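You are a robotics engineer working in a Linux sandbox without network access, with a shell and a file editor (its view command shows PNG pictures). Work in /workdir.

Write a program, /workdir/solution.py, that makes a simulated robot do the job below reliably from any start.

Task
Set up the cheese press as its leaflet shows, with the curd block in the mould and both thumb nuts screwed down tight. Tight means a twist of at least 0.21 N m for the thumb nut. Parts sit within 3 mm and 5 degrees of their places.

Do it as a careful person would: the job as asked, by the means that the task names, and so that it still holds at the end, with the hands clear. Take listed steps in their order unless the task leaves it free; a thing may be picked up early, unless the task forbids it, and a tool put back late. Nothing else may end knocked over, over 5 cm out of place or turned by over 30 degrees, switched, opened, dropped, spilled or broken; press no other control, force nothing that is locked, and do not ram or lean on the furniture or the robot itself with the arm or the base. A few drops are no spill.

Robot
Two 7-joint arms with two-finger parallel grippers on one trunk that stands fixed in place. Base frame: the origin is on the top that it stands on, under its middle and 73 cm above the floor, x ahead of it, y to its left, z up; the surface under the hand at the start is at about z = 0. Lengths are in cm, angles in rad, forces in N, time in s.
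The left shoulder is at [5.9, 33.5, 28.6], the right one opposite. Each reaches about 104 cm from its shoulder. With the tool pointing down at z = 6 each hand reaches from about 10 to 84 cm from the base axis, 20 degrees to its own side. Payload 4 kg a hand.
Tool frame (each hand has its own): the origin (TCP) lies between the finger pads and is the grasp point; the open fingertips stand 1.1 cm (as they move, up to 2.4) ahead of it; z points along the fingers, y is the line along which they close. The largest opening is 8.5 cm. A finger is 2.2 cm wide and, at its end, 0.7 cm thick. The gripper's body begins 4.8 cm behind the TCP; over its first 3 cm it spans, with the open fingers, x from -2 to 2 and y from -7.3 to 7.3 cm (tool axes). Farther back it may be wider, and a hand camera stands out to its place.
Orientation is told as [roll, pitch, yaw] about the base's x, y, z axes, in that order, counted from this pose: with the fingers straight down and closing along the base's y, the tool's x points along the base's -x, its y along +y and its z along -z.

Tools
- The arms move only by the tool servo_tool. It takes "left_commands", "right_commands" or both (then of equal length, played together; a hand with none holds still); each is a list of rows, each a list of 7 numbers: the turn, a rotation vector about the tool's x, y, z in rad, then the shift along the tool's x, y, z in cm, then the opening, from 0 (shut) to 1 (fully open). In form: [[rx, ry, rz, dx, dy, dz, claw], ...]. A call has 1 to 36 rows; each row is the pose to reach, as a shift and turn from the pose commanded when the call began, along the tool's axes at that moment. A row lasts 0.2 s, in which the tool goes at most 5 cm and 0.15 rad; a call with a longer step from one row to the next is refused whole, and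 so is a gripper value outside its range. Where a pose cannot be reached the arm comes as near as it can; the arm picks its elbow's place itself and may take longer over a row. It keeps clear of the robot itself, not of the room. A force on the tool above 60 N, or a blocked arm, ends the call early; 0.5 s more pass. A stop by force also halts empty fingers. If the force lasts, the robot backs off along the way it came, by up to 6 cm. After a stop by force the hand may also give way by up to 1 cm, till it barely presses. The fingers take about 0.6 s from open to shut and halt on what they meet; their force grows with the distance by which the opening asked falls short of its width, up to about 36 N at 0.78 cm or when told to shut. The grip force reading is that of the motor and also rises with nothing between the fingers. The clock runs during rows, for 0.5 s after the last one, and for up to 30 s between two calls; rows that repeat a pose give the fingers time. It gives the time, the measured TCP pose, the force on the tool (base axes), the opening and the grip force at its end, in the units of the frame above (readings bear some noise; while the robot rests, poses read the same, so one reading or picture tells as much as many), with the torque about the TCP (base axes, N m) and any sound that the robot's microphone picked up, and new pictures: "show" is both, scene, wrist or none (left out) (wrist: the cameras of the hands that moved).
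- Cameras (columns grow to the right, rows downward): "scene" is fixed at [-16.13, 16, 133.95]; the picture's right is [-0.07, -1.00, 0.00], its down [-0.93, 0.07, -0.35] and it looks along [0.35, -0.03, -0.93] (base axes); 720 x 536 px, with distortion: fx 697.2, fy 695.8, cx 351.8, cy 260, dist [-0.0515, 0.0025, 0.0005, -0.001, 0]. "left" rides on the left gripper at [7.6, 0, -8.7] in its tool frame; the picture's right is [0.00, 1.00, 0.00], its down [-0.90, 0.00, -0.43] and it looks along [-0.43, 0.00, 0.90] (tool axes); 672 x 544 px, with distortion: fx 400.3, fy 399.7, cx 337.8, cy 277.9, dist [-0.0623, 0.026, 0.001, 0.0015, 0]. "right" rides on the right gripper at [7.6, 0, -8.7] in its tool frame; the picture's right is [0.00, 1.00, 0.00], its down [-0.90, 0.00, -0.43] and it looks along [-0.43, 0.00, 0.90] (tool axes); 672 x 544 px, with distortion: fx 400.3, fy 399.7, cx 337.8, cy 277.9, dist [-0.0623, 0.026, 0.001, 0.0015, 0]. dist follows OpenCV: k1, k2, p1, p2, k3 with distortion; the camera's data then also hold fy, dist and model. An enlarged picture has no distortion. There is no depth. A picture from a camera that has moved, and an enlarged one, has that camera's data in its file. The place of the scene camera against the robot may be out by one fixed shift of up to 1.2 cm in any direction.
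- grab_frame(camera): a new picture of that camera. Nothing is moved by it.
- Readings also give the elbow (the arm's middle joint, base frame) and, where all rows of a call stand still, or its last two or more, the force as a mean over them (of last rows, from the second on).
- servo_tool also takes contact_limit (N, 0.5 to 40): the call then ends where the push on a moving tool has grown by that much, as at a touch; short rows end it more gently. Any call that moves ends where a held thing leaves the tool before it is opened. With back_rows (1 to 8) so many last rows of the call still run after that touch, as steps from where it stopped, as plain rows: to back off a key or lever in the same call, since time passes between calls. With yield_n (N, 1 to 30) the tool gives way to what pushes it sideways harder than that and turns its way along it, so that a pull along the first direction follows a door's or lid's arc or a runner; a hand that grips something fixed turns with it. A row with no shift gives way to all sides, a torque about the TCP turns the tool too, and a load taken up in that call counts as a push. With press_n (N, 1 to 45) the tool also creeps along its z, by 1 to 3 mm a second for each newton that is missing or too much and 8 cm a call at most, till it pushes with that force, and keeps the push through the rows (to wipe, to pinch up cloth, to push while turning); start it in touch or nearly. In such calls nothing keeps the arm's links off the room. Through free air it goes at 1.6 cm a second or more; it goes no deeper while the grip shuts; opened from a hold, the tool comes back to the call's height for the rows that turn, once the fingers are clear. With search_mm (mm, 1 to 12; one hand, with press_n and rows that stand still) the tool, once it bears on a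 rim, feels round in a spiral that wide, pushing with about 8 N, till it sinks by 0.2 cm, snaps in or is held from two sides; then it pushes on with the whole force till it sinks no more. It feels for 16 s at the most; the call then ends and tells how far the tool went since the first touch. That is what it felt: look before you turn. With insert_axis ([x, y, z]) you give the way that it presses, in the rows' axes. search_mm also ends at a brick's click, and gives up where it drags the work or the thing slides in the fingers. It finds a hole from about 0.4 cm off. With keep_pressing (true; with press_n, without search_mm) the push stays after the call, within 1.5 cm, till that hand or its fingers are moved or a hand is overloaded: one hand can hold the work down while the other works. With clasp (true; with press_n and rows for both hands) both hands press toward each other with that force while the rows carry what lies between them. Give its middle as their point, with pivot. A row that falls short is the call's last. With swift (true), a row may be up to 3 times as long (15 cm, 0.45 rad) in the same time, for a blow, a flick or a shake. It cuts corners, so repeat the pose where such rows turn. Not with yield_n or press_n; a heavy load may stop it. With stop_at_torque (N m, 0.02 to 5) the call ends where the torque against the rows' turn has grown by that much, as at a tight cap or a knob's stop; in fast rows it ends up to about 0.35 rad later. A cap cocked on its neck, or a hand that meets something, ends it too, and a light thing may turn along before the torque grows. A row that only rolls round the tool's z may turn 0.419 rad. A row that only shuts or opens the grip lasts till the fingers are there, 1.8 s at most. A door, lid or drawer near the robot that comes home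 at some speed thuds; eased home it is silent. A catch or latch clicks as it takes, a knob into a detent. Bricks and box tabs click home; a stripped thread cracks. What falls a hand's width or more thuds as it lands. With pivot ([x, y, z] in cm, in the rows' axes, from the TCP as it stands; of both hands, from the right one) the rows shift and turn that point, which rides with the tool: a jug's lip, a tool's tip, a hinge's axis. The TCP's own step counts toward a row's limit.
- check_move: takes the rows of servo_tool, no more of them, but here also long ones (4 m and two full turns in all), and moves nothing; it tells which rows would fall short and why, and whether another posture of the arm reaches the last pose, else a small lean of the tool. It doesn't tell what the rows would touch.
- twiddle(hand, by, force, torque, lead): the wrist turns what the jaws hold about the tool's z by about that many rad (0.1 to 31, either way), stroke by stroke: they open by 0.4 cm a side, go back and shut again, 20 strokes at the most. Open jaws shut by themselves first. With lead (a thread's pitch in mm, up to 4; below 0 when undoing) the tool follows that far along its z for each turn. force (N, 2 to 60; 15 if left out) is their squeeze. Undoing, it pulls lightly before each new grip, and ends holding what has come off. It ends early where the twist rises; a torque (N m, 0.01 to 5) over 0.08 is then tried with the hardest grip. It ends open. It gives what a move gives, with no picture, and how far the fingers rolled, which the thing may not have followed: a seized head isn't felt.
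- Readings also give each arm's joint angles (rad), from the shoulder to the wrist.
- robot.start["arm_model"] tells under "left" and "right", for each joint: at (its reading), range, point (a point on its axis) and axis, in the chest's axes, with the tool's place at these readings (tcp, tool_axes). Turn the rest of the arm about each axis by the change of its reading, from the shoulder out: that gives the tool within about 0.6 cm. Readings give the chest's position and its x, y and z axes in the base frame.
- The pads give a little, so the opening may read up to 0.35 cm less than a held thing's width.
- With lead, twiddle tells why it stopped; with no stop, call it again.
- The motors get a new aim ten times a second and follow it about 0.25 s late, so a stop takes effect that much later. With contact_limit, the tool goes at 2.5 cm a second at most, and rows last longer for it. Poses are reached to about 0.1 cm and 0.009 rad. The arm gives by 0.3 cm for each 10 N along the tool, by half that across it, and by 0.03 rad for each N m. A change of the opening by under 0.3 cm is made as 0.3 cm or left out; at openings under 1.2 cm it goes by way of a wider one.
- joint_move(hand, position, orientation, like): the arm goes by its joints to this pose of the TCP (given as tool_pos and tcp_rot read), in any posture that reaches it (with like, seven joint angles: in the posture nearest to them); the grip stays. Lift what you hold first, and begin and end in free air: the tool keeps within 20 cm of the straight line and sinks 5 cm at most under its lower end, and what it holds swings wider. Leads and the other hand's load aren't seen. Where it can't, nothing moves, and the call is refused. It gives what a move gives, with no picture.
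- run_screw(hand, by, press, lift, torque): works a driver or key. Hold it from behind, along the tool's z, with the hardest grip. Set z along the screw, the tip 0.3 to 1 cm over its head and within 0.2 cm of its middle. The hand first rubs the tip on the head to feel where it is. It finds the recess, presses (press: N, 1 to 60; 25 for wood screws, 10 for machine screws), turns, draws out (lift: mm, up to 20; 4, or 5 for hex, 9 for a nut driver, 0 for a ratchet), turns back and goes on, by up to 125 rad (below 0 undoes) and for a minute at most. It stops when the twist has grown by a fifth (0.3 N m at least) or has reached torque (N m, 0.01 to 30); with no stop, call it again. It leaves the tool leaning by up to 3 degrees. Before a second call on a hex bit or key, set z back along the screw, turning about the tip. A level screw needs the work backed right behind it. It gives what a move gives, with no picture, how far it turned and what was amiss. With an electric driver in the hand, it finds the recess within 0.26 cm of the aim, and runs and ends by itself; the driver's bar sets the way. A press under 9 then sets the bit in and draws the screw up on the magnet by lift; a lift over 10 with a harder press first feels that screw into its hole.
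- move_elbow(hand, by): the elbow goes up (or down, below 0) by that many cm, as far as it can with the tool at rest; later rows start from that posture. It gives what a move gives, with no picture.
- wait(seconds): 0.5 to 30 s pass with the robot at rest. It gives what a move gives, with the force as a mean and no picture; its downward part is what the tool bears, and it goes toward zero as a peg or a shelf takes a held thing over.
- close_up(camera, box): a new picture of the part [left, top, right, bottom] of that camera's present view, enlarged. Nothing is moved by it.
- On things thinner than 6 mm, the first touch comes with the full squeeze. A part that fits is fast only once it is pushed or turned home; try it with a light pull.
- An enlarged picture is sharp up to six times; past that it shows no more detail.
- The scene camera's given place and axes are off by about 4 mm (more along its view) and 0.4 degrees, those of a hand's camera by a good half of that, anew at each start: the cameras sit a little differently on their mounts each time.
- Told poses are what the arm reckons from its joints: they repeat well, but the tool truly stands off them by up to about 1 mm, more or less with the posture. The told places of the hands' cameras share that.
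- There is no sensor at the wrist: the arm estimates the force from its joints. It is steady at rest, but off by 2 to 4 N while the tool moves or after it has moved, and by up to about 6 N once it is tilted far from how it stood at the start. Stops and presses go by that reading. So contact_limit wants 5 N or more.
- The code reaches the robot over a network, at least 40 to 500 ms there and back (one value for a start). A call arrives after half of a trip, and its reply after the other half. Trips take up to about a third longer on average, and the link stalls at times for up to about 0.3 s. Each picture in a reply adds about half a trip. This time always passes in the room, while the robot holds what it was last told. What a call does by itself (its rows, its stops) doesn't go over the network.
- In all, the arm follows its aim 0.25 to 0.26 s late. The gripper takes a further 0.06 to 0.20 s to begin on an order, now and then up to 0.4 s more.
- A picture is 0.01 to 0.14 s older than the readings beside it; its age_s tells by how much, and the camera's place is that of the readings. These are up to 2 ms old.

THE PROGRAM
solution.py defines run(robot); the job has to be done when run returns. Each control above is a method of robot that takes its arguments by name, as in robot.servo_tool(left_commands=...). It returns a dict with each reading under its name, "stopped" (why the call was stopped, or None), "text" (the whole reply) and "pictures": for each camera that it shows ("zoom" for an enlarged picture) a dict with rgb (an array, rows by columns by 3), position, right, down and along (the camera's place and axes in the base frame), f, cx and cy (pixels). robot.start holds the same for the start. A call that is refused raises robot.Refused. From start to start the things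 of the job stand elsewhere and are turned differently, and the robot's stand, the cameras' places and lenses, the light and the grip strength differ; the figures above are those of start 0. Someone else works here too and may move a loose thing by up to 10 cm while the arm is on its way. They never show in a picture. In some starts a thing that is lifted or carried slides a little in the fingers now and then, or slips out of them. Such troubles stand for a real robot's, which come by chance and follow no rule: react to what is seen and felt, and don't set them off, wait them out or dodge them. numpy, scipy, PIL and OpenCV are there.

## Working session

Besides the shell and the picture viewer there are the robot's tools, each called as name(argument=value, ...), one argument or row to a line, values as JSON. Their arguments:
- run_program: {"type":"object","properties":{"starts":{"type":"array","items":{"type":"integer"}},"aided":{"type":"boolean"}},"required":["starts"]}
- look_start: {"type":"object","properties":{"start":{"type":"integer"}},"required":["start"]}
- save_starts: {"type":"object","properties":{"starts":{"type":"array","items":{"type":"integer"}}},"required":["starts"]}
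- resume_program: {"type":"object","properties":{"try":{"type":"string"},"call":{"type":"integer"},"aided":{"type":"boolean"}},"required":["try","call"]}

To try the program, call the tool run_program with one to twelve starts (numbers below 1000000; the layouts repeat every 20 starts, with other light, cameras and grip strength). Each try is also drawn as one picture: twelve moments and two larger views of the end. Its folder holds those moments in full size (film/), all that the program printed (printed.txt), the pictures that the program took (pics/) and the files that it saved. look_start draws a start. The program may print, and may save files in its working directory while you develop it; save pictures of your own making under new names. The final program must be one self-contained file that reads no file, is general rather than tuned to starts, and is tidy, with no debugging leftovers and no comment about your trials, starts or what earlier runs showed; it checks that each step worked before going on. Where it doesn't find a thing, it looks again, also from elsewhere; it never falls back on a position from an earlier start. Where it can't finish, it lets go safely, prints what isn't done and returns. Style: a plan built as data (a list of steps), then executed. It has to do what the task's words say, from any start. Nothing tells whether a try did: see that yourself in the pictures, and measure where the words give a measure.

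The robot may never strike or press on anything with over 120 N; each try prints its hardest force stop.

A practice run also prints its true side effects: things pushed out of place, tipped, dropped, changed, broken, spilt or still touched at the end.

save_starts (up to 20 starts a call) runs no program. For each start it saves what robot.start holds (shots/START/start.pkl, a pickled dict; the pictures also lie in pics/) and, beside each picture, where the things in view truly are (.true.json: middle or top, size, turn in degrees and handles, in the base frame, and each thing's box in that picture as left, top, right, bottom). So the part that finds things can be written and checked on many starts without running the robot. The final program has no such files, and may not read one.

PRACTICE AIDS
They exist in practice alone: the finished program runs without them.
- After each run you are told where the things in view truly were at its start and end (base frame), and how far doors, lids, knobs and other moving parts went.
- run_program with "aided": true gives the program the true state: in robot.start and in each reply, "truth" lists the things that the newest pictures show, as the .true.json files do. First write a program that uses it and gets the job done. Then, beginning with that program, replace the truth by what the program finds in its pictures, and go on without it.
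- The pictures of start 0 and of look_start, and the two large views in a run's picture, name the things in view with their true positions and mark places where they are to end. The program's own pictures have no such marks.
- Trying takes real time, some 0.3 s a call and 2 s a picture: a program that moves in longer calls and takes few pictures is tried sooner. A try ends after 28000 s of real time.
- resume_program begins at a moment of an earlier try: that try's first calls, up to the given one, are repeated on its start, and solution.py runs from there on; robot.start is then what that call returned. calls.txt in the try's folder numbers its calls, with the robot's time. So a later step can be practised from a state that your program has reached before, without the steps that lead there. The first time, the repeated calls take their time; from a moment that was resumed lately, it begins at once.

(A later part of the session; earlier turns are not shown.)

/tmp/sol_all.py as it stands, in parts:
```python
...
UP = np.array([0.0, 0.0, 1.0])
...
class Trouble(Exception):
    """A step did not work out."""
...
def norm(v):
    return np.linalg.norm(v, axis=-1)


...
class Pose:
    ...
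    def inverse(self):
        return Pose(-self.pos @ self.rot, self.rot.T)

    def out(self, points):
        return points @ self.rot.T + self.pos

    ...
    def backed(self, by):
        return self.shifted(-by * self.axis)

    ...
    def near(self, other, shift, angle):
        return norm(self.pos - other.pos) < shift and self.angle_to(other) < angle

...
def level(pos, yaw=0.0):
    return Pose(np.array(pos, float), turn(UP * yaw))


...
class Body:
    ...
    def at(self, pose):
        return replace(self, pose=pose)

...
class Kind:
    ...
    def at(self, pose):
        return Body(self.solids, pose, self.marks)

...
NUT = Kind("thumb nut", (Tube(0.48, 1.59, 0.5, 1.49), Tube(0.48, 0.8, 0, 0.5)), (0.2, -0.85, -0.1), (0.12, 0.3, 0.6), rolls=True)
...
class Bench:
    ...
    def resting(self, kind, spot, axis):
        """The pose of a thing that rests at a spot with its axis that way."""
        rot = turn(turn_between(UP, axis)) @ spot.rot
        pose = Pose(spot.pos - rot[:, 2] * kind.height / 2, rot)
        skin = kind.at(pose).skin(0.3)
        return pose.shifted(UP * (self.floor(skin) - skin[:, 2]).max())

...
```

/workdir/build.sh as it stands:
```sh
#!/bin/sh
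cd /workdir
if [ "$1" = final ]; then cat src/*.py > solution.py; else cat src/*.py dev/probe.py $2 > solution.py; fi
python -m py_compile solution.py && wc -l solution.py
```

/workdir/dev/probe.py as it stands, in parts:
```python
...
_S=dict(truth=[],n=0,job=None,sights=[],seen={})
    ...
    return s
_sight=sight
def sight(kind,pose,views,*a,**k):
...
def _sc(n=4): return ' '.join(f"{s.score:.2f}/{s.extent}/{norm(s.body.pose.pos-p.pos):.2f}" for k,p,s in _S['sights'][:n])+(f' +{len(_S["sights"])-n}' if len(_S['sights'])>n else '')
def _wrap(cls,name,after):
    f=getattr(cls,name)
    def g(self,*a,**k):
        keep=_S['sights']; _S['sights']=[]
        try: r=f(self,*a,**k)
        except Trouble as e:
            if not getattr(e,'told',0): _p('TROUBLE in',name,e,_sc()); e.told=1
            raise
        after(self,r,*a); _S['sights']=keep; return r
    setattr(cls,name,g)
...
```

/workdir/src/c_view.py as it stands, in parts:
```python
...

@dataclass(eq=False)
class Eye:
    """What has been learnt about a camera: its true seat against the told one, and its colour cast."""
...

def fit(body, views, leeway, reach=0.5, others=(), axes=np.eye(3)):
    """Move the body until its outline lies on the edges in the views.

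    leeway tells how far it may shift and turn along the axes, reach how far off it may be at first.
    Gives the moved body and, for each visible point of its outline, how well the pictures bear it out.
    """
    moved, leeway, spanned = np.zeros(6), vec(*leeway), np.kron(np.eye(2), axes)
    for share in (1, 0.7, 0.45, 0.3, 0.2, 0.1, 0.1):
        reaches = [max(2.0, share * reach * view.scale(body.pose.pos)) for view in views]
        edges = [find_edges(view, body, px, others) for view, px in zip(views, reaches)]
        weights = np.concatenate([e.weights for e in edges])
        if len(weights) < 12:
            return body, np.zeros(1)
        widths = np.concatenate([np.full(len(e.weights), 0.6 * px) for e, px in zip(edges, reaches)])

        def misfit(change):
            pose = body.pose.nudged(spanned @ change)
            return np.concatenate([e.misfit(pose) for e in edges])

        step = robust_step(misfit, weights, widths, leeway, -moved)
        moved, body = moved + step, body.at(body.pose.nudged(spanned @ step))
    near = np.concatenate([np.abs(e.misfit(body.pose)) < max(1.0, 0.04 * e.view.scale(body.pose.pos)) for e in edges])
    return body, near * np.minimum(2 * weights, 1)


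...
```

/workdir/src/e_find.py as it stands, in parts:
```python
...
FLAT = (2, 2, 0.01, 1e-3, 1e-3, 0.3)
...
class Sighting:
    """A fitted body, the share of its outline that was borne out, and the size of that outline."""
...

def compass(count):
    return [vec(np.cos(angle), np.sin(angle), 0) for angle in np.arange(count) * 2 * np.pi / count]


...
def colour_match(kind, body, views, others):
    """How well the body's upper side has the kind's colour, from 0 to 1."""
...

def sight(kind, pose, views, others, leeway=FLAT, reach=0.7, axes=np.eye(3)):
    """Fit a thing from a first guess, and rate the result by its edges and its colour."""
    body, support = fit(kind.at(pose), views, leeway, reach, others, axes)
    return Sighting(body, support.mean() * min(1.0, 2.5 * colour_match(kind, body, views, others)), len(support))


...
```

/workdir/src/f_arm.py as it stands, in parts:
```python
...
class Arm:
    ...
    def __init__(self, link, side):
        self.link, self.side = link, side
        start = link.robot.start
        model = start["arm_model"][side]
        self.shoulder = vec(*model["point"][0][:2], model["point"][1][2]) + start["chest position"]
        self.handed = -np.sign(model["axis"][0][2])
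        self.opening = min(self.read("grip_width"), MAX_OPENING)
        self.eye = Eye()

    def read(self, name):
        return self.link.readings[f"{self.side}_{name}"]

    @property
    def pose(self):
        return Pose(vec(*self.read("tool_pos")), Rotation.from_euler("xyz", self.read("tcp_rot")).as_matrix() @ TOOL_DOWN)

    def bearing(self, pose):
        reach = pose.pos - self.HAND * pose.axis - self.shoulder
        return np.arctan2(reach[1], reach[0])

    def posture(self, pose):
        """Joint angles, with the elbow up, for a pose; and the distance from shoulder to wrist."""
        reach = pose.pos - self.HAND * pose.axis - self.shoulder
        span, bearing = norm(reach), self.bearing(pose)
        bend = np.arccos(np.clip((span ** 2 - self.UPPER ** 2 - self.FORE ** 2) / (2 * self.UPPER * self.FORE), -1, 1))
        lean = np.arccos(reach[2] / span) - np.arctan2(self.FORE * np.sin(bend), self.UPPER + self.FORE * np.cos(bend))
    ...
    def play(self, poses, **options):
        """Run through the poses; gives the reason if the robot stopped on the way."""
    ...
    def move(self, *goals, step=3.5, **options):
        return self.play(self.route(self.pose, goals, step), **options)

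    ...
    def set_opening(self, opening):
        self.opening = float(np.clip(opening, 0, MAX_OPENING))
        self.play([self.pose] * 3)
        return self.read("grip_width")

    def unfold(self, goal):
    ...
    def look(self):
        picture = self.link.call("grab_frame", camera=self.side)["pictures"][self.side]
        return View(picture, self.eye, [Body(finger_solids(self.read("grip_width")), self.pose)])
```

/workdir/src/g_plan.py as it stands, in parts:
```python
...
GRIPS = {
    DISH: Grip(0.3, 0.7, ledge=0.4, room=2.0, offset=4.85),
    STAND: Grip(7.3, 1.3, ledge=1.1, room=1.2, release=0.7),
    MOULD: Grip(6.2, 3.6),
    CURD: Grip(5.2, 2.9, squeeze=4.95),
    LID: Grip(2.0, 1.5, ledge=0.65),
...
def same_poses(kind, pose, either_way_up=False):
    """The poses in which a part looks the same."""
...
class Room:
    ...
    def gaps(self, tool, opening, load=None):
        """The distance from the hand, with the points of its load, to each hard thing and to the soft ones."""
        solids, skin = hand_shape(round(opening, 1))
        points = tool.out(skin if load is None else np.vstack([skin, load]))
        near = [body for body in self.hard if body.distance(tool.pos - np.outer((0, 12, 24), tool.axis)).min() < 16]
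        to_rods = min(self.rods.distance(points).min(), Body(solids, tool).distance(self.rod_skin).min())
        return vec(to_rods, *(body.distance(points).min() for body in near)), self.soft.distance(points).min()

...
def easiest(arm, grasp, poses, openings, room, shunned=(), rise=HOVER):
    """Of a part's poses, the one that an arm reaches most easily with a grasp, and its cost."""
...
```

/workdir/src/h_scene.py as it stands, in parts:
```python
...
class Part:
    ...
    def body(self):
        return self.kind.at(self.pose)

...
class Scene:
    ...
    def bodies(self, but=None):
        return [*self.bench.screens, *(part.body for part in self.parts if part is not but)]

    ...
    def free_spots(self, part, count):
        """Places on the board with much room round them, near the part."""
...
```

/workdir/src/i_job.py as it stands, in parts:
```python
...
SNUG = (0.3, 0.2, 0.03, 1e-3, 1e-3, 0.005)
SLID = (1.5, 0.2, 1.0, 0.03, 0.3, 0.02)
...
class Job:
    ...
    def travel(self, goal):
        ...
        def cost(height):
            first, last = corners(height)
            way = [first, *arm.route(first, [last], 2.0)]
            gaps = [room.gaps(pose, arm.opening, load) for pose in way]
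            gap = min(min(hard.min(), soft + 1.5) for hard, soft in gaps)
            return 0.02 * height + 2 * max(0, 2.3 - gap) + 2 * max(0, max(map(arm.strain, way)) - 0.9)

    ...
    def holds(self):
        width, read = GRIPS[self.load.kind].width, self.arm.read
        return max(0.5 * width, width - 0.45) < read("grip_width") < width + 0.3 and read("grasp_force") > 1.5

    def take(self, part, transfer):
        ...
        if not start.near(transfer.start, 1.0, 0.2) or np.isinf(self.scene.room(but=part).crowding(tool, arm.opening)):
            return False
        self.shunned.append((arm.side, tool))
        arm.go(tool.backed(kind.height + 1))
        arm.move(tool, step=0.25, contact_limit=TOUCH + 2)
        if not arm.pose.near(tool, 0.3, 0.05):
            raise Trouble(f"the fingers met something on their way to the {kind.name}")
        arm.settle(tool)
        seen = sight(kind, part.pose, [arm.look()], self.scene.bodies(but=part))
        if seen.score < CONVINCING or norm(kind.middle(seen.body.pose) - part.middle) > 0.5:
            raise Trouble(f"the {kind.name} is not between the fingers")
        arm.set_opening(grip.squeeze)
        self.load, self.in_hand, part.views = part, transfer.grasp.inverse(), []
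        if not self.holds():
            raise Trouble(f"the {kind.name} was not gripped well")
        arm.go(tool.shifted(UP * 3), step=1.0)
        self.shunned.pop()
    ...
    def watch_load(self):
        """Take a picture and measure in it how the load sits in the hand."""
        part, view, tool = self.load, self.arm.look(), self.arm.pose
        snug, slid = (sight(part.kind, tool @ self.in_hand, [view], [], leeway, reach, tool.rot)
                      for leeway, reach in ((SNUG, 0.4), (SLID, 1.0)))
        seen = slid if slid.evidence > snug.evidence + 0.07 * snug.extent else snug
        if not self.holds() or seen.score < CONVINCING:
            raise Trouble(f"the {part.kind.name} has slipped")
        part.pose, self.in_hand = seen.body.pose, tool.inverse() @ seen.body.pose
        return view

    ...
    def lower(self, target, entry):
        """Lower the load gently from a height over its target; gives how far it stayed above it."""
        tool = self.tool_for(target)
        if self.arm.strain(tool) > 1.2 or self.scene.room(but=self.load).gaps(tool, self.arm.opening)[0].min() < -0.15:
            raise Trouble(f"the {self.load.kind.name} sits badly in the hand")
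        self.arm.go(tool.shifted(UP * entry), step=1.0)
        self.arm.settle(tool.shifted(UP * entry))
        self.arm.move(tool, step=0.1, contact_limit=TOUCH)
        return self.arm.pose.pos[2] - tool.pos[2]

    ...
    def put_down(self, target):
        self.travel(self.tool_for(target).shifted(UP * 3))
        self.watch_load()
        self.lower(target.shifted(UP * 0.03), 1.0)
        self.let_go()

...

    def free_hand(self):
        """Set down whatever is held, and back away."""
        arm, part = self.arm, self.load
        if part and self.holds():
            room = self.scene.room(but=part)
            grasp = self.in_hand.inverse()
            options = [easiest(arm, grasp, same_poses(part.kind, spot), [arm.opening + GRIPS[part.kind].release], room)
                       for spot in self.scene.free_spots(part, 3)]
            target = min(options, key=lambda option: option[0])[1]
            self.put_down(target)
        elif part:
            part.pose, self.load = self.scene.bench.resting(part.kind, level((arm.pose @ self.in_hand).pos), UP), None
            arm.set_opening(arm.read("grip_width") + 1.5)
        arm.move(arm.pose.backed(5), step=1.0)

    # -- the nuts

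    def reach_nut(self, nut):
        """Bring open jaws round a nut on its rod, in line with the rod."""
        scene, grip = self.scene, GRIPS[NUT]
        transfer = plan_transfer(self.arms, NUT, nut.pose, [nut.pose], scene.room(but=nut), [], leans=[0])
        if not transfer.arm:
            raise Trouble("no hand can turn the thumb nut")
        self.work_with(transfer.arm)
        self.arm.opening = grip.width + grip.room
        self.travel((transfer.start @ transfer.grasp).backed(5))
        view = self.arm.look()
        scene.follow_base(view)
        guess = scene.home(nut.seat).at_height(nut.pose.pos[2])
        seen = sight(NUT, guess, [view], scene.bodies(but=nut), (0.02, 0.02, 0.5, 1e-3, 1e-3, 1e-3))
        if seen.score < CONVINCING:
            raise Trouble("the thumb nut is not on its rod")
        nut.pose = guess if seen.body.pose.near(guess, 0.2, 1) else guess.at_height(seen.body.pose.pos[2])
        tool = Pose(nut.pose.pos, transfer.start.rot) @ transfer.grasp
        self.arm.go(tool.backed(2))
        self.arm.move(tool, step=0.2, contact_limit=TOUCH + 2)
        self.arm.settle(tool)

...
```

View /tmp/m.png

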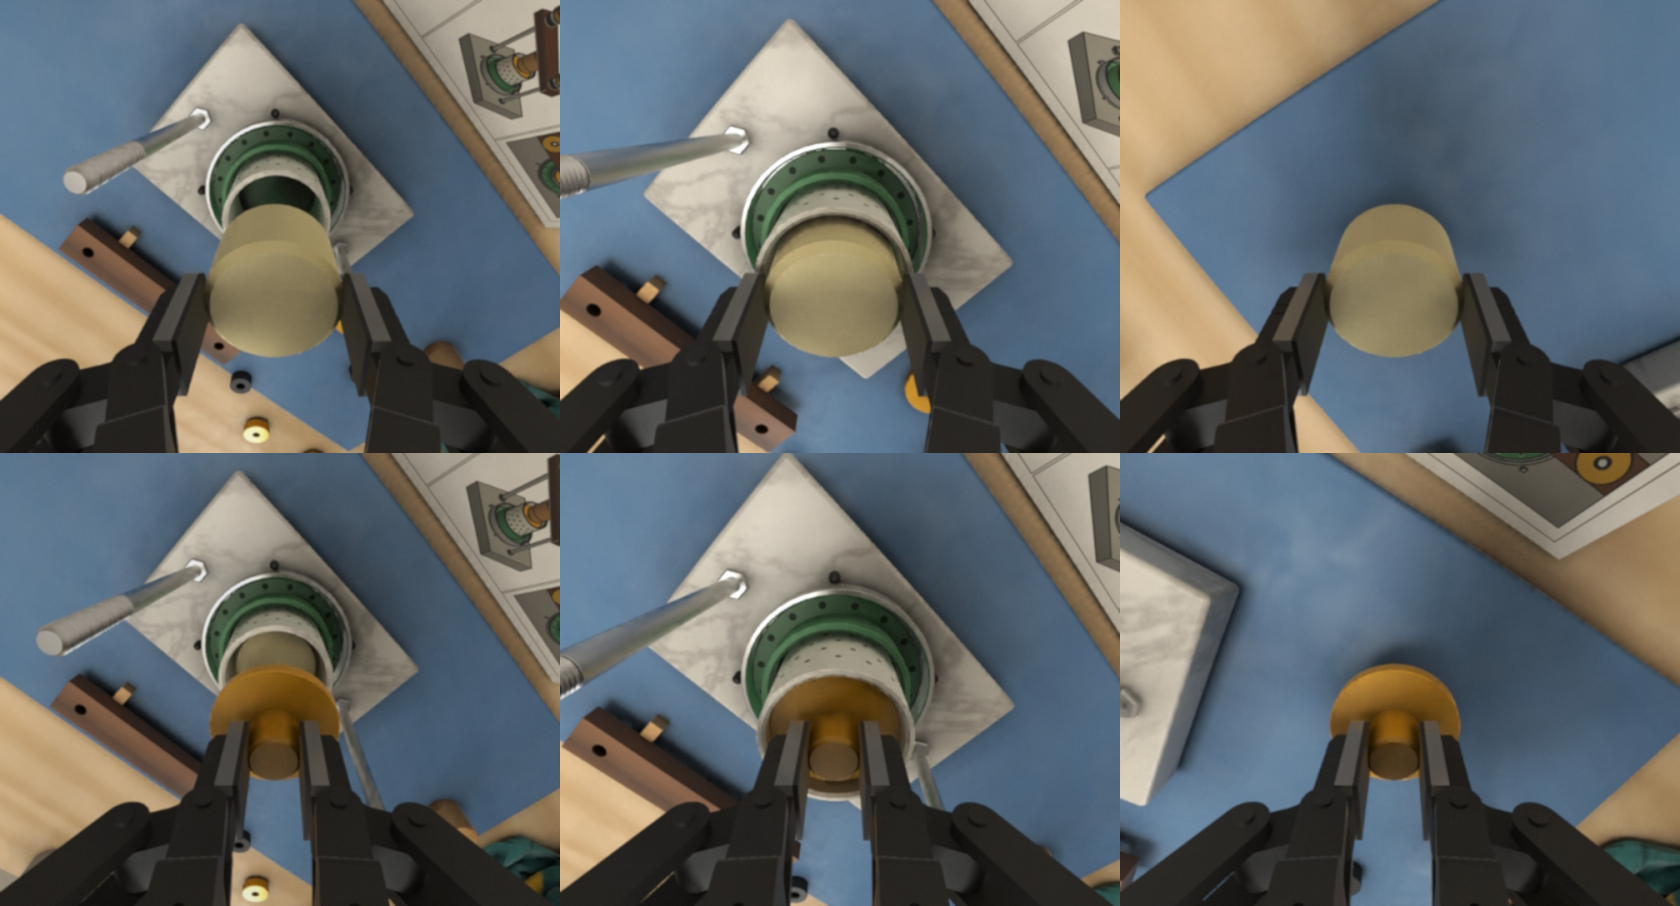

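```bash
cd /workdir && python - <<'E'
p='src/e_find.py'; s=open(p).read()
a=s.index('@dataclass\nclass Sighting'); b=s.index('def compass')
sighting=s[a:b]; s=s[:a]+s[b:]
s=s.replace('''    body, support = fit(kind.at(pose), views, leeway, reach, others, axes)
    return Sighting(body, support.mean() * min(1.0, 2.5 * colour_match(kind, body, views, others)), len(support))''',
'''    seen = fit(kind.at(pose), views, others, leeway, reach)
    return replace(seen, score=seen.score * min(1.0, 2.5 * colour_match(kind, seen.body, views, others)))''')
s=s.replace("leeway=FLAT, reach=0.7, axes=np.eye(3)):","leeway=FLAT, reach=0.7):")
open(p,'w').write(s)
p='src/c_view.py'; s=open(p).read()
s=s.replace("def fit(body, views, leeway, reach=0.5, others=(), axes=np.eye(3)):",sighting+"def fit(body, views, others, leeway, reach, axes=np.eye(3)):")
s=s.replace("    Gives the moved body and, for each visible point of its outline, how well the pictures bear it out.\n","")
s=s.replace("return body, np.zeros(1)","return Sighting(body)").replace("return body, near * np.minimum(2 * weights, 1)","return Sighting(body, np.mean(near * np.minimum(2 * weights, 1)), len(near))")
open(p,'w').write(s)
p='src/i_job.py'; s=open(p).read()
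s=s.replace("seen = sight(kind, part.pose, [arm.look()], self.scene.bodies(but=part))","seen = fit(part.body, [arm.look()], self.scene.bodies(but=part), FLAT, 0.7)")
s=s.replace('''        snug, slid = (sight(part.kind, tool @ self.in_hand, [view], [], leeway, reach, tool.rot)
                      for leeway, reach in ((SNUG, 0.4), (SLID, 1.0)))''','''        snug, slid = (fit(part.kind.at(tool @ self.in_hand), [view], self.scene.bodies(but=part), leeway, reach, tool.rot)
                      for leeway, reach in ((SNUG, 0.4), (SLID, 1.0)))''')
s=s.replace("seen = sight(NUT, guess, [view], scene.bodies(but=nut), (0.02, 0.02, 0.5, 1e-3, 1e-3, 1e-3))","seen = fit(NUT.at(guess), [view], scene.bodies(but=nut), (0.02, 0.02, 0.5, 1e-3, 1e-3, 1e-3), 0.7)")
open(p,'w').write(s)

p='dev/probe.py'; s=open(p).read()
a=s.index('_sight=sight'); b=s.index('def _wrap')
s=s[:a]+'''_fit=fit; _sight=sight; _ev=[]
def fit(body,*a,**k):
    s=_fit(body,*a,**k); _S['sights'].append([body.pose,s,None]); return s
def sight(*a,**k):
    s=_sight(*a,**k); _S['sights'][-1][2]=s.score; return s
def _sc(n=4): return ' '.join(f"{s.score:.2f}{'' if c is None or c>s.score-.01 else '(%.2f)'%c}/{s.extent}/{norm(s.body.pose.pos-p.pos):.2f}" for p,s,c in _S['sights'][:n])+(f' +{len(_S["sights"])-n}' if len(_S['sights'])>n else '')
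_look=Arm.look
def _l(self):
    import pickle
    v=_look(self); j=_S['job']; T=lambda p:(p.pos,p.rot)
    if j.scene:
        _ev.append(dict(call=_S['n'],side=self.side,tool=T(self.pose),w=self.read('grip_width'),seat=T(self.eye.seat),cast=self.eye.cast,truth=_S['truth'],board=T(j.scene.bench.board.pose),
            parts=[(p.kind.name,T(p.pose),bool(p.seat)) for p in j.scene.parts],load=j.scene.parts.index(j.load) if j.load else None,in_hand=T(j.in_hand) if j.load else None,by=__import__('sys')._getframe(1).f_code.co_name))
        pickle.dump(_ev,open('events.pkl','wb'))
    return v
Arm.look=_l
'''+s[b:]
open(p,'w').write(s)
E
./build.sh
```

```text
1487 solution.py
```

run_program(
  starts=[19],
  aided=true,
)

```text
start 19: the program crashed; ended at 555 s after 247 calls; force stops 0; side effects: press collar0 is still touched; picture: runs/019_start19/film.png
truly, at the start (base frame, cm): whey dish middle [43.5, 21.7, 1.9], turned -57.0 degrees; draining stand middle [22.4, 22.9, 2.2], turned 149.0 degrees; cheese mould middle [48.6, -11.3, 3.8], turned -96.0 degrees; curd block middle [47.6, -22.6, 3.0], turned -74.0 degrees; mould lid middle [36.5, -11.5, 2.4], turned -90.0 degrees; pressing block middle [39.0, -22.4, 3.0], turned -36.0 degrees; cross bar middle [25.5, 4.0, 3.0], turned -90.0 degrees; spacer collar middle [21.3, -9.5, 1.6], turned -14.0 degrees; spacer collar middle [31.6, -17.8, 1.6], turned 168.0 degrees; thumb nut middle [15.5, -17.2, 0.8], turned 98.0 degrees; thumb nut middle [15.9, -27.2, 0.8], turned -149.0 degrees; cheese press base middle [40.5, 4.0, 10.3], turned -90.0 degrees; cheese press leaflet middle [64.5, 4.0, 13.3], turned -90.0 degrees; blue work board middle [37.0, 4.0, 1.1], turned -90.0 degrees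; lid middle [66.5, -38.0, 16.7], turned -90.0 degrees; teal t-shirt middle [38.8, -41.0, 3.2], its own corners (two of the hem, then the upper outer ends) [[30.9, -41.5, 0.1], [38.1, -40.7, 0.1], [43.7, -50.9, 0.1], [33.3, -33.4, 0.1]], the middle of its top edge [47.2, -43.3, 0.5], 20% lying open
truly, at the end (base frame, cm): whey dish middle [40.6, 4.0, 4.9], turned -42.0 degrees; draining stand middle [40.7, 4.0, 5.6], turned 128.0 degrees; cheese mould middle [40.6, 4.0, 7.7], turned -80.0 degrees; mould lid middle [40.6, 4.0, 10.3], turned -60.0 degrees; pressing block middle [40.6, 4.0, 12.5], turned -6.0 degrees; cross bar middle [40.5, 4.0, 15.3], turned -90.0 degrees; spacer collar middle [40.5, -3.2, 24.3], turned -40.0 degrees; spacer collar middle [31.6, -17.8, 1.6], turned 168.0 degrees; thumb nut middle [15.5, -17.2, 0.8], turned 98.0 degrees; thumb nut middle [15.9, -27.2, 0.8], turned -149.0 degrees; cheese press base middle [40.5, 4.0, 10.3], turned -90.0 degrees; blue work board middle [37.0, 4.0, 1.1], turned -90.0 degrees; cheese press leaflet middle [64.5, 4.0, 13.3], turned -90.0 degrees; red napkin middle [36.5, 54.8, 1.7], its own corners [[34.4, 65.2, 0.1], [27.1, 53.6, 0.5], [35.6, 40.4, 2.6], [46.7, 60.4, 0.1]], 35% lying open; lid middle [66.5, 46.0, 16.7], turned -90.0 degrees; lid middle [66.5, -38.0, 16.7], turned -90.0 degrees
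Trying again, as the right hand was stopped: stopped in row 11 (right hand): the held thing left the tool; the commanded pose is now the measured one.
Trying again, as the collar sits badly in the hand.
Trying again, as the collar sits badly in the hand.
Traceback (most recent call last):
  File "solution.py", line 1410, in run
    step.action(job, *step.arguments)
    ~~~~~~~~~~~^^^^^^^^^^^^^^^^^^^^^^
  File "solution.py", line 1336, in stack
    self.free_hand()
    ~~~~~~~~~~~~~~^^
  File "solution.py", line 1461, in g
    try: r=f(self,*a,**k)
           ~^^^^^^^^^^^^^
  File "solution.py", line 1272, in free_hand
    self.put_down(target)
    ~~~~~~~~~~~~~^^^^^^^^
  File "solution.py", line 1229, in put_down
    self.travel(self.tool_for(target).shifted(UP * 3))
                ~~~~~~~~~~~~~^^^^^^^^
  File "solution.py", line 1210, in tool_for
    return target @ self.in_hand.inverse()
           ~~~~~~~^~~~~~~~~~~~~~~~~~~~~~~~
TypeError: unsupported operand type(s) for @: 'NoneType' and 'Pose'
```

```bash
cd /workdir && grep -v "^.*  base at" runs/019_start19/log.txt | sed -n '3,90p' | cut -c1-170 | grep -v "seated"
```

```text
[40 t132]   follow True whey dish at [43.5, 21.7, 1.9] tilt 0 err [-0.02, 0.01, -0.0] ttilt 0 0.75/387/0.06 0.64/1154/0.01 +2
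[46 t142]  take True w 0.39 21.5 0.65/447/0.05 j3 -0.613
[49 t148]   load whey dish at [40.5, 3.9, 9.7] tilt 0 err [-0.1, 0.01, 0.0] ttilt 1 0.59/405/0.05 0.65/407/0.10
[52 t154]   lower left -0.02 F [0.3, 0.6, -0.3]
[53 t154]   load whey dish at [40.5, 4.0, 5.0] tilt 0 err [-0.1, 0.01, -0.01] ttilt 1 0.64/390/0.02 0.65/397/0.05
[56 t158]  confirm whey dish at [40.6, 4.0, 5.0] tilt 0 err [-0.02, 0.03, 0.05] ttilt 0 off [0.06, 0.06, -0.0]
[56 t158] CHOOSE draining stand right cost 2.1 yaw -105>-135 lean 0>0 to [40.5, 4.0, 4.5] direct
[61 t175]   follow True draining stand at [22.4, 22.9, 2.2] tilt 0 err [-0.01, 0.05, -0.0] ttilt 0 0.69/370/0.07 0.31/356/0.34 +22
[67 t187]  take True w 7.25 25.0 0.58/565/0.01 j3 -0.712
[68 t190]   STOP servo_tool stopped in row 11 (right hand): the held thing left the tool; the commanded pose is now th F [-0.9, 0.5, -1.4]
[70 t194]  hand freed
[79 t211]   follow True draining stand at [26.9, 18.2, 2.2] tilt 0 err [-0.0, 0.13, -0.0] ttilt 0 0.11(0.06)/660/0.92 0.87/706/0.21 +4
[79 t211]  found again draining stand at [26.9, 18.2, 2.2] tilt 0 err [-0.0, 0.13, -0.0] ttilt 0
[79 t211] CHOOSE draining stand right cost 1.7 yaw -105>-135 lean 0>0 to [40.5, 4.0, 4.5] direct
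[84 t229]   follow True draining stand at [26.9, 18.2, 2.2] tilt 0 err [-0.02, 0.1, -0.0] ttilt 0 0.67/368/0.08 0.68/369/0.42 +10
[90 t240]  take True w 7.25 24.4 0.62/561/0.03 j3 -0.84
[93 t246]   load draining stand at [40.5, 4.0, 11.0] tilt 0 err [0.01, 0.06, -0.03] ttilt 0 0.60/515/0.06 0.58/515/0.07
[96 t253]   lower left -0.03 F [-0.9, 0.4, -2.1]
[97 t253]   load draining stand at [40.6, 4.1, 5.8] tilt 0 err [0.05, 0.08, 0.1] ttilt 0 0.56/412/0.03 0.65/424/0.12
[100 t257]  confirm draining stand at [40.7, 4.1, 5.6] tilt 0 err [-0.03, 0.12, 0.05] ttilt 0 off [0.13, 0.03, -0.0]
[100 t257] CHOOSE mould right cost 0.1 yaw -150>-135 lean 0>0 to [40.6, 4.1, 5.0] direct
[103 t262]   follow True mould at [48.6, -11.3, 3.8] tilt 0 err [0.02, 0.04, -0.01] ttilt 0 0.81/215/0.06 0.77/694/0.03 +2
[109 t274]  take True w 6.12 24.5 0.71/127/0.08 +3 j3 -0.756
[112 t279]   load mould at [40.6, 4.1, 13.7] tilt 0 err [0.07, 0.1, -0.04] ttilt 0 0.59/273/0.04 0.65/273/0.14
[115 t288]   lower left -0.00 F [-0.6, -0.5, -1.6]
[116 t288]   load mould at [40.6, 4.0, 7.8] tilt 1 err [0.02, 0.04, -0.02] ttilt 0 0.49/231/0.03 0.65/231/0.07
[119 t292]  confirm mould at [40.7, 4.1, 7.7] tilt 0 err [0.07, 0.11, 0.04] ttilt 0 off [0.08, -0.0, -0.0]
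[119 t292] CHOOSE curd block right cost 1.1 yaw -165>-135 lean 0>0 to [40.7, 4.1, 7.9] direct
[122 t299]   follow True curd block at [47.7, -22.5, 3.0] tilt 0 err [0.07, 0.08, 0.0] ttilt 0 0.82/151/0.12 0.56/358/0.01 +2
[128 t310]  take True w 5.13 4.4 0.64/157/0.08 +1 j3 -0.682
[131 t316]   load curd block at [40.5, 4.0, 16.6] tilt 0 err [-0.09, 0.03, -0.04] ttilt 0 0.78/200/0.13 0.81/201/0.14
[134 t326]   lower left 0.01 F [-0.5, 0.9, -1.8]
[135 t326]   load curd block at [40.6, 4.0, 9.9] tilt 0 err [-0.08, 0.01, -0.07] ttilt 0 0.73/153/0.05 0.32/152/0.37
[138 t330]  confirm curd block at [40.7, 4.1, 6.9] tilt 0 err [0.01, 0.05, 0.05] ttilt 0 off [0.09, -0.03, -0.0]
[138 t330] CHOOSE lid right cost 1.6 yaw -165>-135 lean 0>0 to [40.6, 4.1, 9.0] direct
[143 t345]   follow True lid at [36.5, -11.4, 2.4] tilt 0 err [0.03, 0.09, -0.01] ttilt 0 0.72/160/0.05 0.55/443/0.01 +2
[149 t355]  take True w 1.96 25.0 0.65/185/0.06 +1 j3 -0.649
[152 t360]   load lid at [40.5, 4.0, 16.1] tilt 2 err [0.03, 0.04, 0.16] ttilt 0 0.70/151/0.14 0.81/151/0.19
[155 t368]   lower left 0.12 F [-0.7, -0.2, 1.5]
[156 t368]   load lid at [40.6, 4.0, 10.7] tilt 5 err [-0.08, 0.0, 0.31] ttilt 3 0.57/66/0.03 0.63/73/0.27
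[159 t372]  confirm lid at [40.7, 4.0, 10.3] tilt 0 err [0.07, 0.03, 0.04] ttilt 0 off [0.07, -0.04, -0.0]
[159 t372] CHOOSE pressing block right cost 0.6 yaw -150>-120 lean 14>14 to [40.6, 4.0, 10.6] direct
[162 t378]   follow True pressing block at [39.1, -22.3, 3.0] tilt 0 err [0.05, 0.09, 0.0] ttilt 0 0.67/184/0.06 0.67/184/0.75 +67
[168 t391]  take True w 3.8 24.6 0.88/48/0.07 +2 j3 -0.768
[171 t397]   load pressing block at [40.6, 4.1, 17.7] tilt 1 err [-0.05, 0.06, -0.01] ttilt 1 0.72/203/0.11 0.72/205/0.14
[174 t405]   lower left 0.01 F [1.6, 0.5, -2.4]
[175 t405]   load pressing block at [40.6, 4.1, 12.6] tilt 0 err [0.01, 0.08, 0.0] ttilt 0 0.72/202/0.02 0.72/202/0.02
[178 t408]  confirm pressing block at [40.7, 4.1, 12.5] tilt 0 err [0.07, 0.09, 0.04] ttilt 0 off [0.03, 0.08, 0.0]
[178 t408] CHOOSE cross bar right cost 1.2 yaw -90>-90 lean 0>0 to [40.6, 4.1, 14.6] direct
[181 t413]   follow True cross bar at [25.5, 4.1, 3.0] tilt 0 err [0.02, 0.08, -0.01] ttilt 0 dyaw 0.1 0.92(0.47)/190/0.04 0.26(0.24)/176/0.38 +40
[187 t424]  take True w 3.2 24.3 0.94/202/0.04 j3 -0.977
[190 t429]   load cross bar at [40.5, 4.0, 24.5] tilt 0 err [0.01, 0.07, 0.02] ttilt 1 dyaw -0.1 0.89/123/0.07 0.88/129/0.07
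[194 t444]   lower left -0.01 F [1.5, -0.5, -3.3]
[195 t444]   load cross bar at [40.4, 4.0, 15.4] tilt 0 err [-0.05, 0.03, -0.0] ttilt 1 dyaw -0.1 0.93/117/0.04 0.94/117/0.05
[198 t448]  confirm cross bar at [40.5, 4.0, 15.3] tilt 0 err [0.03, 0.01, 0.04] ttilt 0 dyaw -0.2 off [0.0, -0.07, -0.0]
[198 t448] CHOOSE collar right cost 2.9 yaw -120>-135 lean 14>14 to [40.5, -3.1, 16.3] direct
[203 t466]   follow True collar at [21.4, -9.4, 1.6] tilt 0 err [0.08, 0.12, -0.01] ttilt 0 0.97/63/0.13 0.75/192/0.08 +8
[209 t476]  take True w 2.28 24.8 0.81/59/0.13 +2 j3 -1.0
[212 t480]   load collar at [40.4, -3.2, 24.2] tilt 2 err [-0.09, -0.03, -0.11] ttilt 1 0.81/62/0.15 0.86/66/0.17
[212 t480] TROUBLE in lower the collar sits badly in the hand 
[215 t485]   load collar at [43.6, -23.9, 4.6] tilt 0 err [-0.04, 0.02, -0.14] ttilt 1 0.86/65/0.04 0.85/65/0.09
[218 t490]   lower left -0.06 F [0.6, 1.7, -1.7]
[221 t496]  hand freed
[232 t517]   follow True collar at [43.7, -23.7, 1.6] tilt 0 err [0.1, 0.07, -0.01] ttilt 0 0.84/140/0.22 0.84/140/0.00 +2
[232 t517]  found again collar at [43.7, -23.7, 1.6] tilt 0 err [0.1, 0.07, -0.01] ttilt 0
[232 t517] CHOOSE collar right cost 2.8 yaw -135>-135 lean 0>0 to [40.6, -3.1, 16.3] direct
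[238 t541]   follow True collar at [43.7, -23.8, 1.6] tilt 0 err [0.1, 0.04, -0.01] ttilt 0 0.98/65/0.05 0.88/205/0.02 +2
[244 t550]  take True w 2.39 24.4 0.95/58/0.11 +1 j3 -0.274
[247 t554]   load collar at [41.3, -2.4, 25.9] tilt 29 err [0.75, 0.8, 1.6] ttilt 0 0.71/55/0.19 0.62/88/1.81
[247 t554] TROUBLE in lower the collar sits badly in the hand 
```

```bash
cd /workdir && python - <<'E'
p='src/i_job.py'; s=open(p).read()
s=s.replace("gaps = [room.gaps(pose, arm.opening, load) for pose in way]",'gaps = [room.gaps(pose, max(arm.opening, arm.width), load) for pose in way]')
s=s.replace(".gaps(tool, self.arm.opening)[0]",".gaps(tool, self.arm.width)[0]")
s=s.replace('''        width, read = GRIPS[self.load.kind].width, self.arm.read
        return max(0.5 * width, width - 0.45) < read("grip_width") < width + 0.3 and read("grasp_force") > 1.5
''','''        width = GRIPS[self.load.kind].width
        return max(0.5 * width, width - 0.45) < self.arm.width < width + 0.3 and self.arm.read("grasp_force") > 1.5
''')
s=s.replace("        seen = slid if slid.evidence > snug.evidence + 0.07 * snug.extent else snug\n",
"        seen = slid if slid.score > snug.score + 0.07 and not slid.body.pose.near(snug.body.pose, 0.3, 0.09) else snug\n")
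a=s.index('    def free_hand'); b=s.index('    # -- the nuts')
s=s[:a]+'''    def free_hand(self):
        """Set down whatever is held, and back away."""
        arm, part = self.arm, self.load
        if part and self.holds():
            room, grip, held = self.scene.room(but=part), GRIPS[part.kind], arm.pose @ self.in_hand
            places = [pose for spot in self.scene.free_spots(part, 3) for axis in (UP, held.axis)
                      for pose in same_poses(part.kind, self.scene.bench.resting(part.kind, spot, axis))]
            _, target = easiest(arm, self.in_hand.inverse(), places, [grip.width + grip.release], room)
            if target is None:
                raise Trouble(f"there is no place to set the {part.kind.name} down")
            self.put_down(target)
        elif part:
            part.pose, self.load = self.scene.bench.resting(part.kind, level((arm.pose @ self.in_hand).pos), UP), None
            arm.set_opening(arm.width + 1.5)
        arm.move(arm.pose.backed(5), step=1.0)

'''+s[b:]
s=s.replace('arm.read("grip_width")','arm.width')
open(p,'w').write(s)
p='src/f_arm.py'; s=open(p).read()
s=s.replace('self.read("grip_width")','self.width').replace('''    @property
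    def pose(self):''','''    @property
    def width(self):
        return self.read("grip_width")

    @property
    def pose(self):''').replace("        self.play([self.pose] * 3)\n        return self.width\n","        self.play([self.pose] * 3)\n")
open(p,'w').write(s)
E
./build.sh
```

```text
1491 solution.py
```

run_program(
  starts=[19],
  aided=true,
)

```text
start 19: the program ran to its end; ended at 877 s after 342 calls; force stops 0; side effects: none; picture: runs/020_start19/film.png
truly, at the start (base frame, cm): whey dish middle [43.5, 21.7, 1.9], turned -57.0 degrees; draining stand middle [22.4, 22.9, 2.2], turned 149.0 degrees; cheese mould middle [48.6, -11.3, 3.8], turned -96.0 degrees; curd block middle [47.6, -22.6, 3.0], turned -74.0 degrees; mould lid middle [36.5, -11.5, 2.4], turned -90.0 degrees; pressing block middle [39.0, -22.4, 3.0], turned -36.0 degrees; cross bar middle [25.5, 4.0, 3.0], turned -90.0 degrees; spacer collar middle [21.3, -9.5, 1.6], turned -14.0 degrees; spacer collar middle [31.6, -17.8, 1.6], turned 168.0 degrees; thumb nut middle [15.5, -17.2, 0.8], turned 98.0 degrees; thumb nut middle [15.9, -27.2, 0.8], turned -149.0 degrees; cheese press base middle [40.5, 4.0, 10.3], turned -90.0 degrees; cheese press leaflet middle [64.5, 4.0, 13.3], turned -90.0 degrees; blue work board middle [37.0, 4.0, 1.1], turned -90.0 degrees; lid middle [66.5, -38.0, 16.7], turned -90.0 degrees; teal t-shirt middle [38.8, -41.0, 3.2], its own corners (two of the hem, then the upper outer ends) [[30.9, -41.5, 0.1], [38.1, -40.7, 0.1], [43.7, -50.9, 0.1], [33.3, -33.4, 0.1]], the middle of its top edge [47.2, -43.3, 0.5], 20% lying open
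truly, at the end (base frame, cm): whey dish middle [40.6, 3.9, 4.9], turned -42.0 degrees; draining stand middle [40.6, 4.0, 5.6], turned 29.0 degrees; cheese mould middle [40.5, 4.1, 7.7], turned -66.0 degrees; curd block middle [40.5, 4.1, 6.9], turned -44.0 degrees; mould lid middle [40.6, 4.2, 10.3], turned -59.0 degrees; pressing block middle [40.6, 4.1, 12.5], turned -6.0 degrees; cross bar middle [40.5, 3.9, 15.3], turned -90.0 degrees; spacer collar middle [40.6, -3.1, 16.7], turned -22.0 degrees; spacer collar middle [40.5, 11.1, 16.7], turned -117.0 degrees; thumb nut middle [40.5, -3.2, 18.0], turned -151.0 degrees; thumb nut middle [40.5, 11.2, 18.8], turned -118.0 degrees; cheese press base middle [40.5, 4.0, 10.3], turned -90.0 degrees; blue work board middle [37.0, 4.0, 1.1], turned -90.0 degrees; cheese press leaflet middle [64.5, 4.0, 13.3], turned -90.0 degrees; teal t-shirt middle [38.8, -41.0, 3.2], its own corners (two of the hem, then the upper outer ends) [[30.9, -41.5, 0.1], [38.1, -40.7, 0.1], [43.7, -50.9, 0.1], [33.3, -33.4, 0.1]], the middle of its top edge [47.2, -43.3, 0.5], 20% lying open; lid middle [66.5, -38.0, 16.7], turned -90.0 degrees
Trying again, as the left hand was stopped: stopped in row 4 (left hand): the held thing left the tool; the commanded pose is now the measured one.
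Trying again, as the thumb nut is not between the fingers.
Trying again, as the left hand fell short by 13.7 cm.
Stopped, as the thumb nut is not on its rod. Not done: run a thumb nut down; run a thumb nut down; tighten both thumb nuts; take the hands clear.
```

```bash
cd /workdir && sed -n '/CHOOSE collar/,$p' runs/020_start19/log.txt | cut -c1-170 | grep -v "seated"; grep -B3 -A3 STOP runs/020_start19/log.txt | cut -c1-150 | head
```

```text
[173 t391] CHOOSE collar right cost 2.9 yaw -120>-135 lean 14>14 to [40.5, -3.1, 16.3] direct
[178 t409]   follow True collar at [21.4, -9.4, 1.6] tilt 0 err [0.06, 0.12, -0.01] ttilt 0 0.92/63/0.14 0.73/195/0.11 +8
[184 t418]  take True w 2.28 24.7 0.83/58/0.13 +2 j3 -0.881
[187 t423]   load collar at [40.4, -3.2, 24.3] tilt 1 err [-0.07, 0.0, -0.0] ttilt 0 0.75/56/0.25 0.84/56/0.35
[187 t423]   base at [40.7, 4.1, 2.5] tilt 0 err [0.16, 0.14, -7.78] ttilt 0 dyaw -0.4 0.67/169/0.07
[190 t428]   STOP servo_tool stopped in row 10 (right hand): the force on the tool changed by as much as was asked; the F [-0.1, -1.0, 0.5]
[190 t428]   lower left 3.17 F [-0.1, -1.0, 0.5]
[194 t433]   load collar at [40.5, -3.1, 24.3] tilt 0 err [-0.05, 0.01, 0.06] ttilt 0 0.75/56/0.03 0.85/59/0.17
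[194 t433]   base at [40.7, 4.1, 2.5] tilt 0 err [0.17, 0.14, -7.78] ttilt 0 dyaw -0.4 0.63/172/0.01
[198 t445]   lower left -0.03 F [1.4, -0.7, -2.1]
[199 t445]   load collar at [40.5, -3.1, 16.9] tilt 0 err [0.02, 0.01, -0.01] ttilt 3 0.93/40/0.02 0.51/79/1.45
[202 t449]   base at [40.6, 4.1, 2.5] tilt 0 err [0.09, 0.11, -7.78] ttilt 0 dyaw 0.1 0.68/229/0.09
[202 t449]  confirm collar at [40.6, -3.0, 16.7] tilt 0 err [0.02, 0.06, 0.12] ttilt 0 off [0.1, 0.1, -0.0]
[202 t449] CHOOSE collar left cost 2.9 yaw 120>150 lean 0>0 to [40.5, 11.3, 16.4] direct
[207 t467]   follow True collar at [31.6, -17.8, 1.6] tilt 0 err [-0.03, -0.01, -0.01] ttilt 0 0.94/64/0.20 0.68/187/0.01 +2
[213 t475]   STOP servo_tool stopped in row 4 (left hand): the held thing left the tool; the commanded pose is now the  F [1.3, 1.1, -1.2]
[213 t475] TROUBLE in take the left hand was stopped: stopped in row 4 (left hand): the held thing left the tool; the commanded pose is now the measured one 0.87/99/0.03
[215 t479]  hand freed
[223 t496]   follow True collar at [31.6, -17.8, 1.6] tilt 0 err [-0.03, -0.0, -0.01] ttilt 0 0.91/140/0.02 0.91/140/0.00 +2
[223 t496]  found again collar at [31.6, -17.8, 1.6] tilt 0 err [-0.03, -0.0, -0.01] ttilt 0
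[223 t496] CHOOSE collar left cost 2.6 yaw 90>150 lean 0>0 to [40.5, 11.3, 16.4] direct
[226 t503]   follow True collar at [31.5, -17.8, 1.6] tilt 0 err [-0.06, -0.01, -0.01] ttilt 0 0.94/64/0.05 0.93/204/0.02 +2
[232 t512]  take True w 2.39 24.4 0.84/73/0.25 +1 j3 -0.709
[235 t517]   load collar at [40.4, 11.3, 24.3] tilt 0 err [-0.08, -0.04, -0.05] ttilt 2 0.69/52/0.13 0.52/77/0.55
[235 t517]   base at [40.5, 4.0, 2.5] tilt 0 err [0.05, 0.02, -7.78] ttilt 0 dyaw -0.1 0.85/252/0.09
[239 t530]   lower left 0.01 F [1.2, 1.4, 0.5]
[240 t530]   load collar at [40.4, 11.2, 17.0] tilt 0 err [-0.15, -0.04, -0.12] ttilt 2 0.79/45/0.03 0.87/51/0.15
[243 t533]   base at [40.5, 4.0, 2.5] tilt 0 err [0.04, 0.04, -7.78] ttilt 0 dyaw -0.1 0.81/275/0.02
[243 t533]  confirm collar at [40.5, 11.1, 16.8] tilt 0 err [-0.06, -0.09, 0.07] ttilt 0 off [0.05, -0.08, -0.0]
[243 t533] CHOOSE thumb nut left cost 1.1 yaw 105>135 lean 0>0 to [40.5, -3.2, 18.1] direct
[246 t540]   follow True thumb nut at [15.5, -17.2, 0.7] tilt 0 err [-0.01, 0.02, -0.06] ttilt 0 0.76/86/0.23 0.47/236/0.03 +15
[252 t550]  take True w 3.15 25.3 0.74/123/0.06 j3 -0.66
[255 t555]   load thumb nut at [40.4, -3.3, 24.4] tilt 0 err [-0.04, -0.07, -0.04] ttilt 0 0.83/87/0.12 0.88/89/0.14
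[255 t555]   base at [40.5, 4.0, 2.5] tilt 0 err [0.03, -0.03, -7.78] ttilt 0 dyaw -0.1 0.82/229/0.07
[258 t563]   lower left 0.02 F [1.5, 0.6, 1.3]
[259 t563]   load thumb nut at [40.4, -3.3, 18.9] tilt 0 err [-0.06, -0.11, -0.0] ttilt 0 0.69/77/0.01 0.79/70/0.09
[262 t567]   base at [40.5, 4.0, 2.5] tilt 0 err [0.05, 0.0, -7.78] ttilt 0 dyaw -0.1 0.83/207/0.03
[262 t567]  confirm thumb nut at [40.5, -3.2, 18.8] tilt 0 err [-0.0, -0.04, 0.02] ttilt 0 off [0.04, 0.01, 0.0]
[262 t567] CHOOSE thumb nut left cost 1.2 yaw 165>150 lean 0>0 to [40.5, 11.2, 18.2] direct
[265 t574]   follow True thumb nut at [15.9, -27.2, 0.7] tilt 0 err [-0.02, -0.02, -0.06] ttilt 0 0.85/84/0.23 0.59/219/0.01 +3
[269 t580] TROUBLE in take the thumb nut is not between the fingers 0.13/122/0.61
[270 t582]  hand freed
[273 t585]   follow True thumb nut at [12.5, -20.3, 0.7] tilt 0 err [-0.05, -0.07, -0.06] ttilt 0 0.04(0.01)/61/0.54 0.66/59/0.18 +44
[273 t585]  found again thumb nut at [12.5, -20.3, 0.7] tilt 0 err [-0.05, -0.07, -0.06] ttilt 0
[273 t585] CHOOSE thumb nut left cost 1.2 yaw 120>150 lean 0>0 to [40.5, 11.2, 18.2] direct
[275 t590] TROUBLE in take the left hand fell short by 13.7 cm 
[276 t592]  hand freed
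[279 t595]   follow True thumb nut at [12.6, -20.3, 0.7] tilt 0 err [-0.05, -0.06, -0.06] ttilt 0 0.69/64/0.02 0.69/64/0.02 +25
[279 t595]  found again thumb nut at [12.6, -20.3, 0.7] tilt 0 err [-0.05, -0.06, -0.06] ttilt 0
[279 t595] CHOOSE thumb nut left cost 1.1 yaw 120>150 lean 0>0 to [40.5, 11.2, 18.2] direct
[282 t601]   follow True thumb nut at [12.5, -20.3, 0.7] tilt 0 err [-0.07, -0.06, -0.05] ttilt 0 0.74/85/0.03 0.69/208/0.01 +3
[288 t610]  take True w 3.2 24.9 0.73/123/0.05 j3 -0.639
[291 t616]   load thumb nut at [40.5, 11.1, 24.4] tilt 0 err [-0.02, -0.1, -0.03] ttilt 0 0.79/89/0.10 0.85/85/0.13
[291 t616]   base at [40.6, 4.0, 2.5] tilt 0 err [0.05, -0.0, -7.78] ttilt 0 dyaw -0.1 0.85/243/0.01
[294 t624]   lower left 0.09 F [0.2, 0.2, -0.3]
[295 t624]   load thumb nut at [40.5, 11.2, 19.0] tilt 1 err [-0.13, -0.04, 0.01] ttilt 0 0.82/79/0.02 0.80/79/0.08
[298 t628]   base at [40.5, 4.0, 2.5] tilt 0 err [0.04, 0.02, -7.78] ttilt 0 dyaw -0.1 0.89/266/0.03
[298 t628]  confirm thumb nut at [40.5, 11.2, 18.9] tilt 0 err [0.02, -0.05, 0.07] ttilt 0 off [0.04, -0.01, 0.0]
[301 t632]   base at [40.5, 4.0, 2.5] tilt 0 err [0.04, -0.03, -7.78] ttilt 0 dyaw -0.1 0.78/199/0.05
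[304 t637]  reach left thumb nut at [40.5, -3.3, 18.8] tilt 0 err [-0.04, -0.08, 0.02] ttilt 0 0.75/77/0.03
[306 t690]  twist 13.0 (13.003, False)
[312 t710]   base at [40.6, 3.9, 2.5] tilt 0 err [0.06, -0.06, -7.78] ttilt 0 dyaw 0.1 0.72/160/0.04
[315 t715]  reach left thumb nut at [40.5, -3.3, 18.6] tilt 0 err [0.01, -0.11, 0.07] ttilt 0 0.59/76/0.14
[317 t767]  twist 13.0 (13.003, False)
[323 t786]   base at [40.5, 4.0, 2.5] tilt 0 err [-0.03, -0.02, -7.78] ttilt 0 dyaw 0.2 0.82/216/0.11
[326 t791]  reach left thumb nut at [40.4, -3.3, 18.3] tilt 0 err [-0.08, -0.07, 0.12] ttilt 0 0.86/76/0.08
[328 t838]  twist 8.4 (8.447, False)
[331 t843]   base at [40.4, 4.0, 2.5] tilt 0 err [-0.06, -0.03, -7.78] ttilt 0 dyaw 0.2 0.75/205/0.03
[334 t848]  reach left thumb nut at [40.4, -3.3, 18.2] tilt 0 err [-0.09, -0.08, 0.09] ttilt 0 0.68/59/0.05
[336 t858]  twist 1.8 (1.798, False)
[342 t877]   base at [40.7, 3.9, 2.5] tilt 0 err [0.2, -0.14, -7.77] ttilt 0 dyaw 0.8 0.53(0.36)/169/0.27
[342 t877] TROUBLE in reach_nut the thumb nut is not on its rod 0.20/54/0.33
[184 t418]  take True w 2.28 24.7 0.83/58/0.13 +2 j3 -0.881
[187 t423]   load collar at [40.4, -3.2, 24.3] tilt 1 err [-0.07, 0.0, -0.0] ttilt 0 0.75/56/0.25 0.84/56/0.35
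[187 t423]   base at [40.7, 4.1, 2.5] tilt 0 err [0.16, 0.14, -7.78] ttilt 0 dyaw -0.4 0.67/169/0.07
[190 t428]   STOP servo_tool stopped in row 10 (right hand): the force on the tool changed by as much as was asked; the F [-0.1, -1.0, 0.5]
[190 t428]   lower left 3.17 F [-0.1, -1.0, 0.5]
[194 t433]   load collar at [40.5, -3.1, 24.3] tilt 0 err [-0.05, 0.01, 0.06] ttilt 0 0.75/56/0.03 0.85/59/0.17
[194 t433]   base at [40.7, 4.1, 2.5] tilt 0 err [0.17, 0.14, -7.78] ttilt 0 dyaw -0.4 0.63/172/0.01
--
[202 t449]  confirm collar at [40.6, -3.0, 16.7] tilt 0 err [0.02, 0.06, 0.12] ttilt 0 off [0.1, 0.1, -0.0]
[202 t449] CHOOSE collar left cost 2.9 yaw 120>150 lean 0>0 to [40.5, 11.3, 16.4] direct
```

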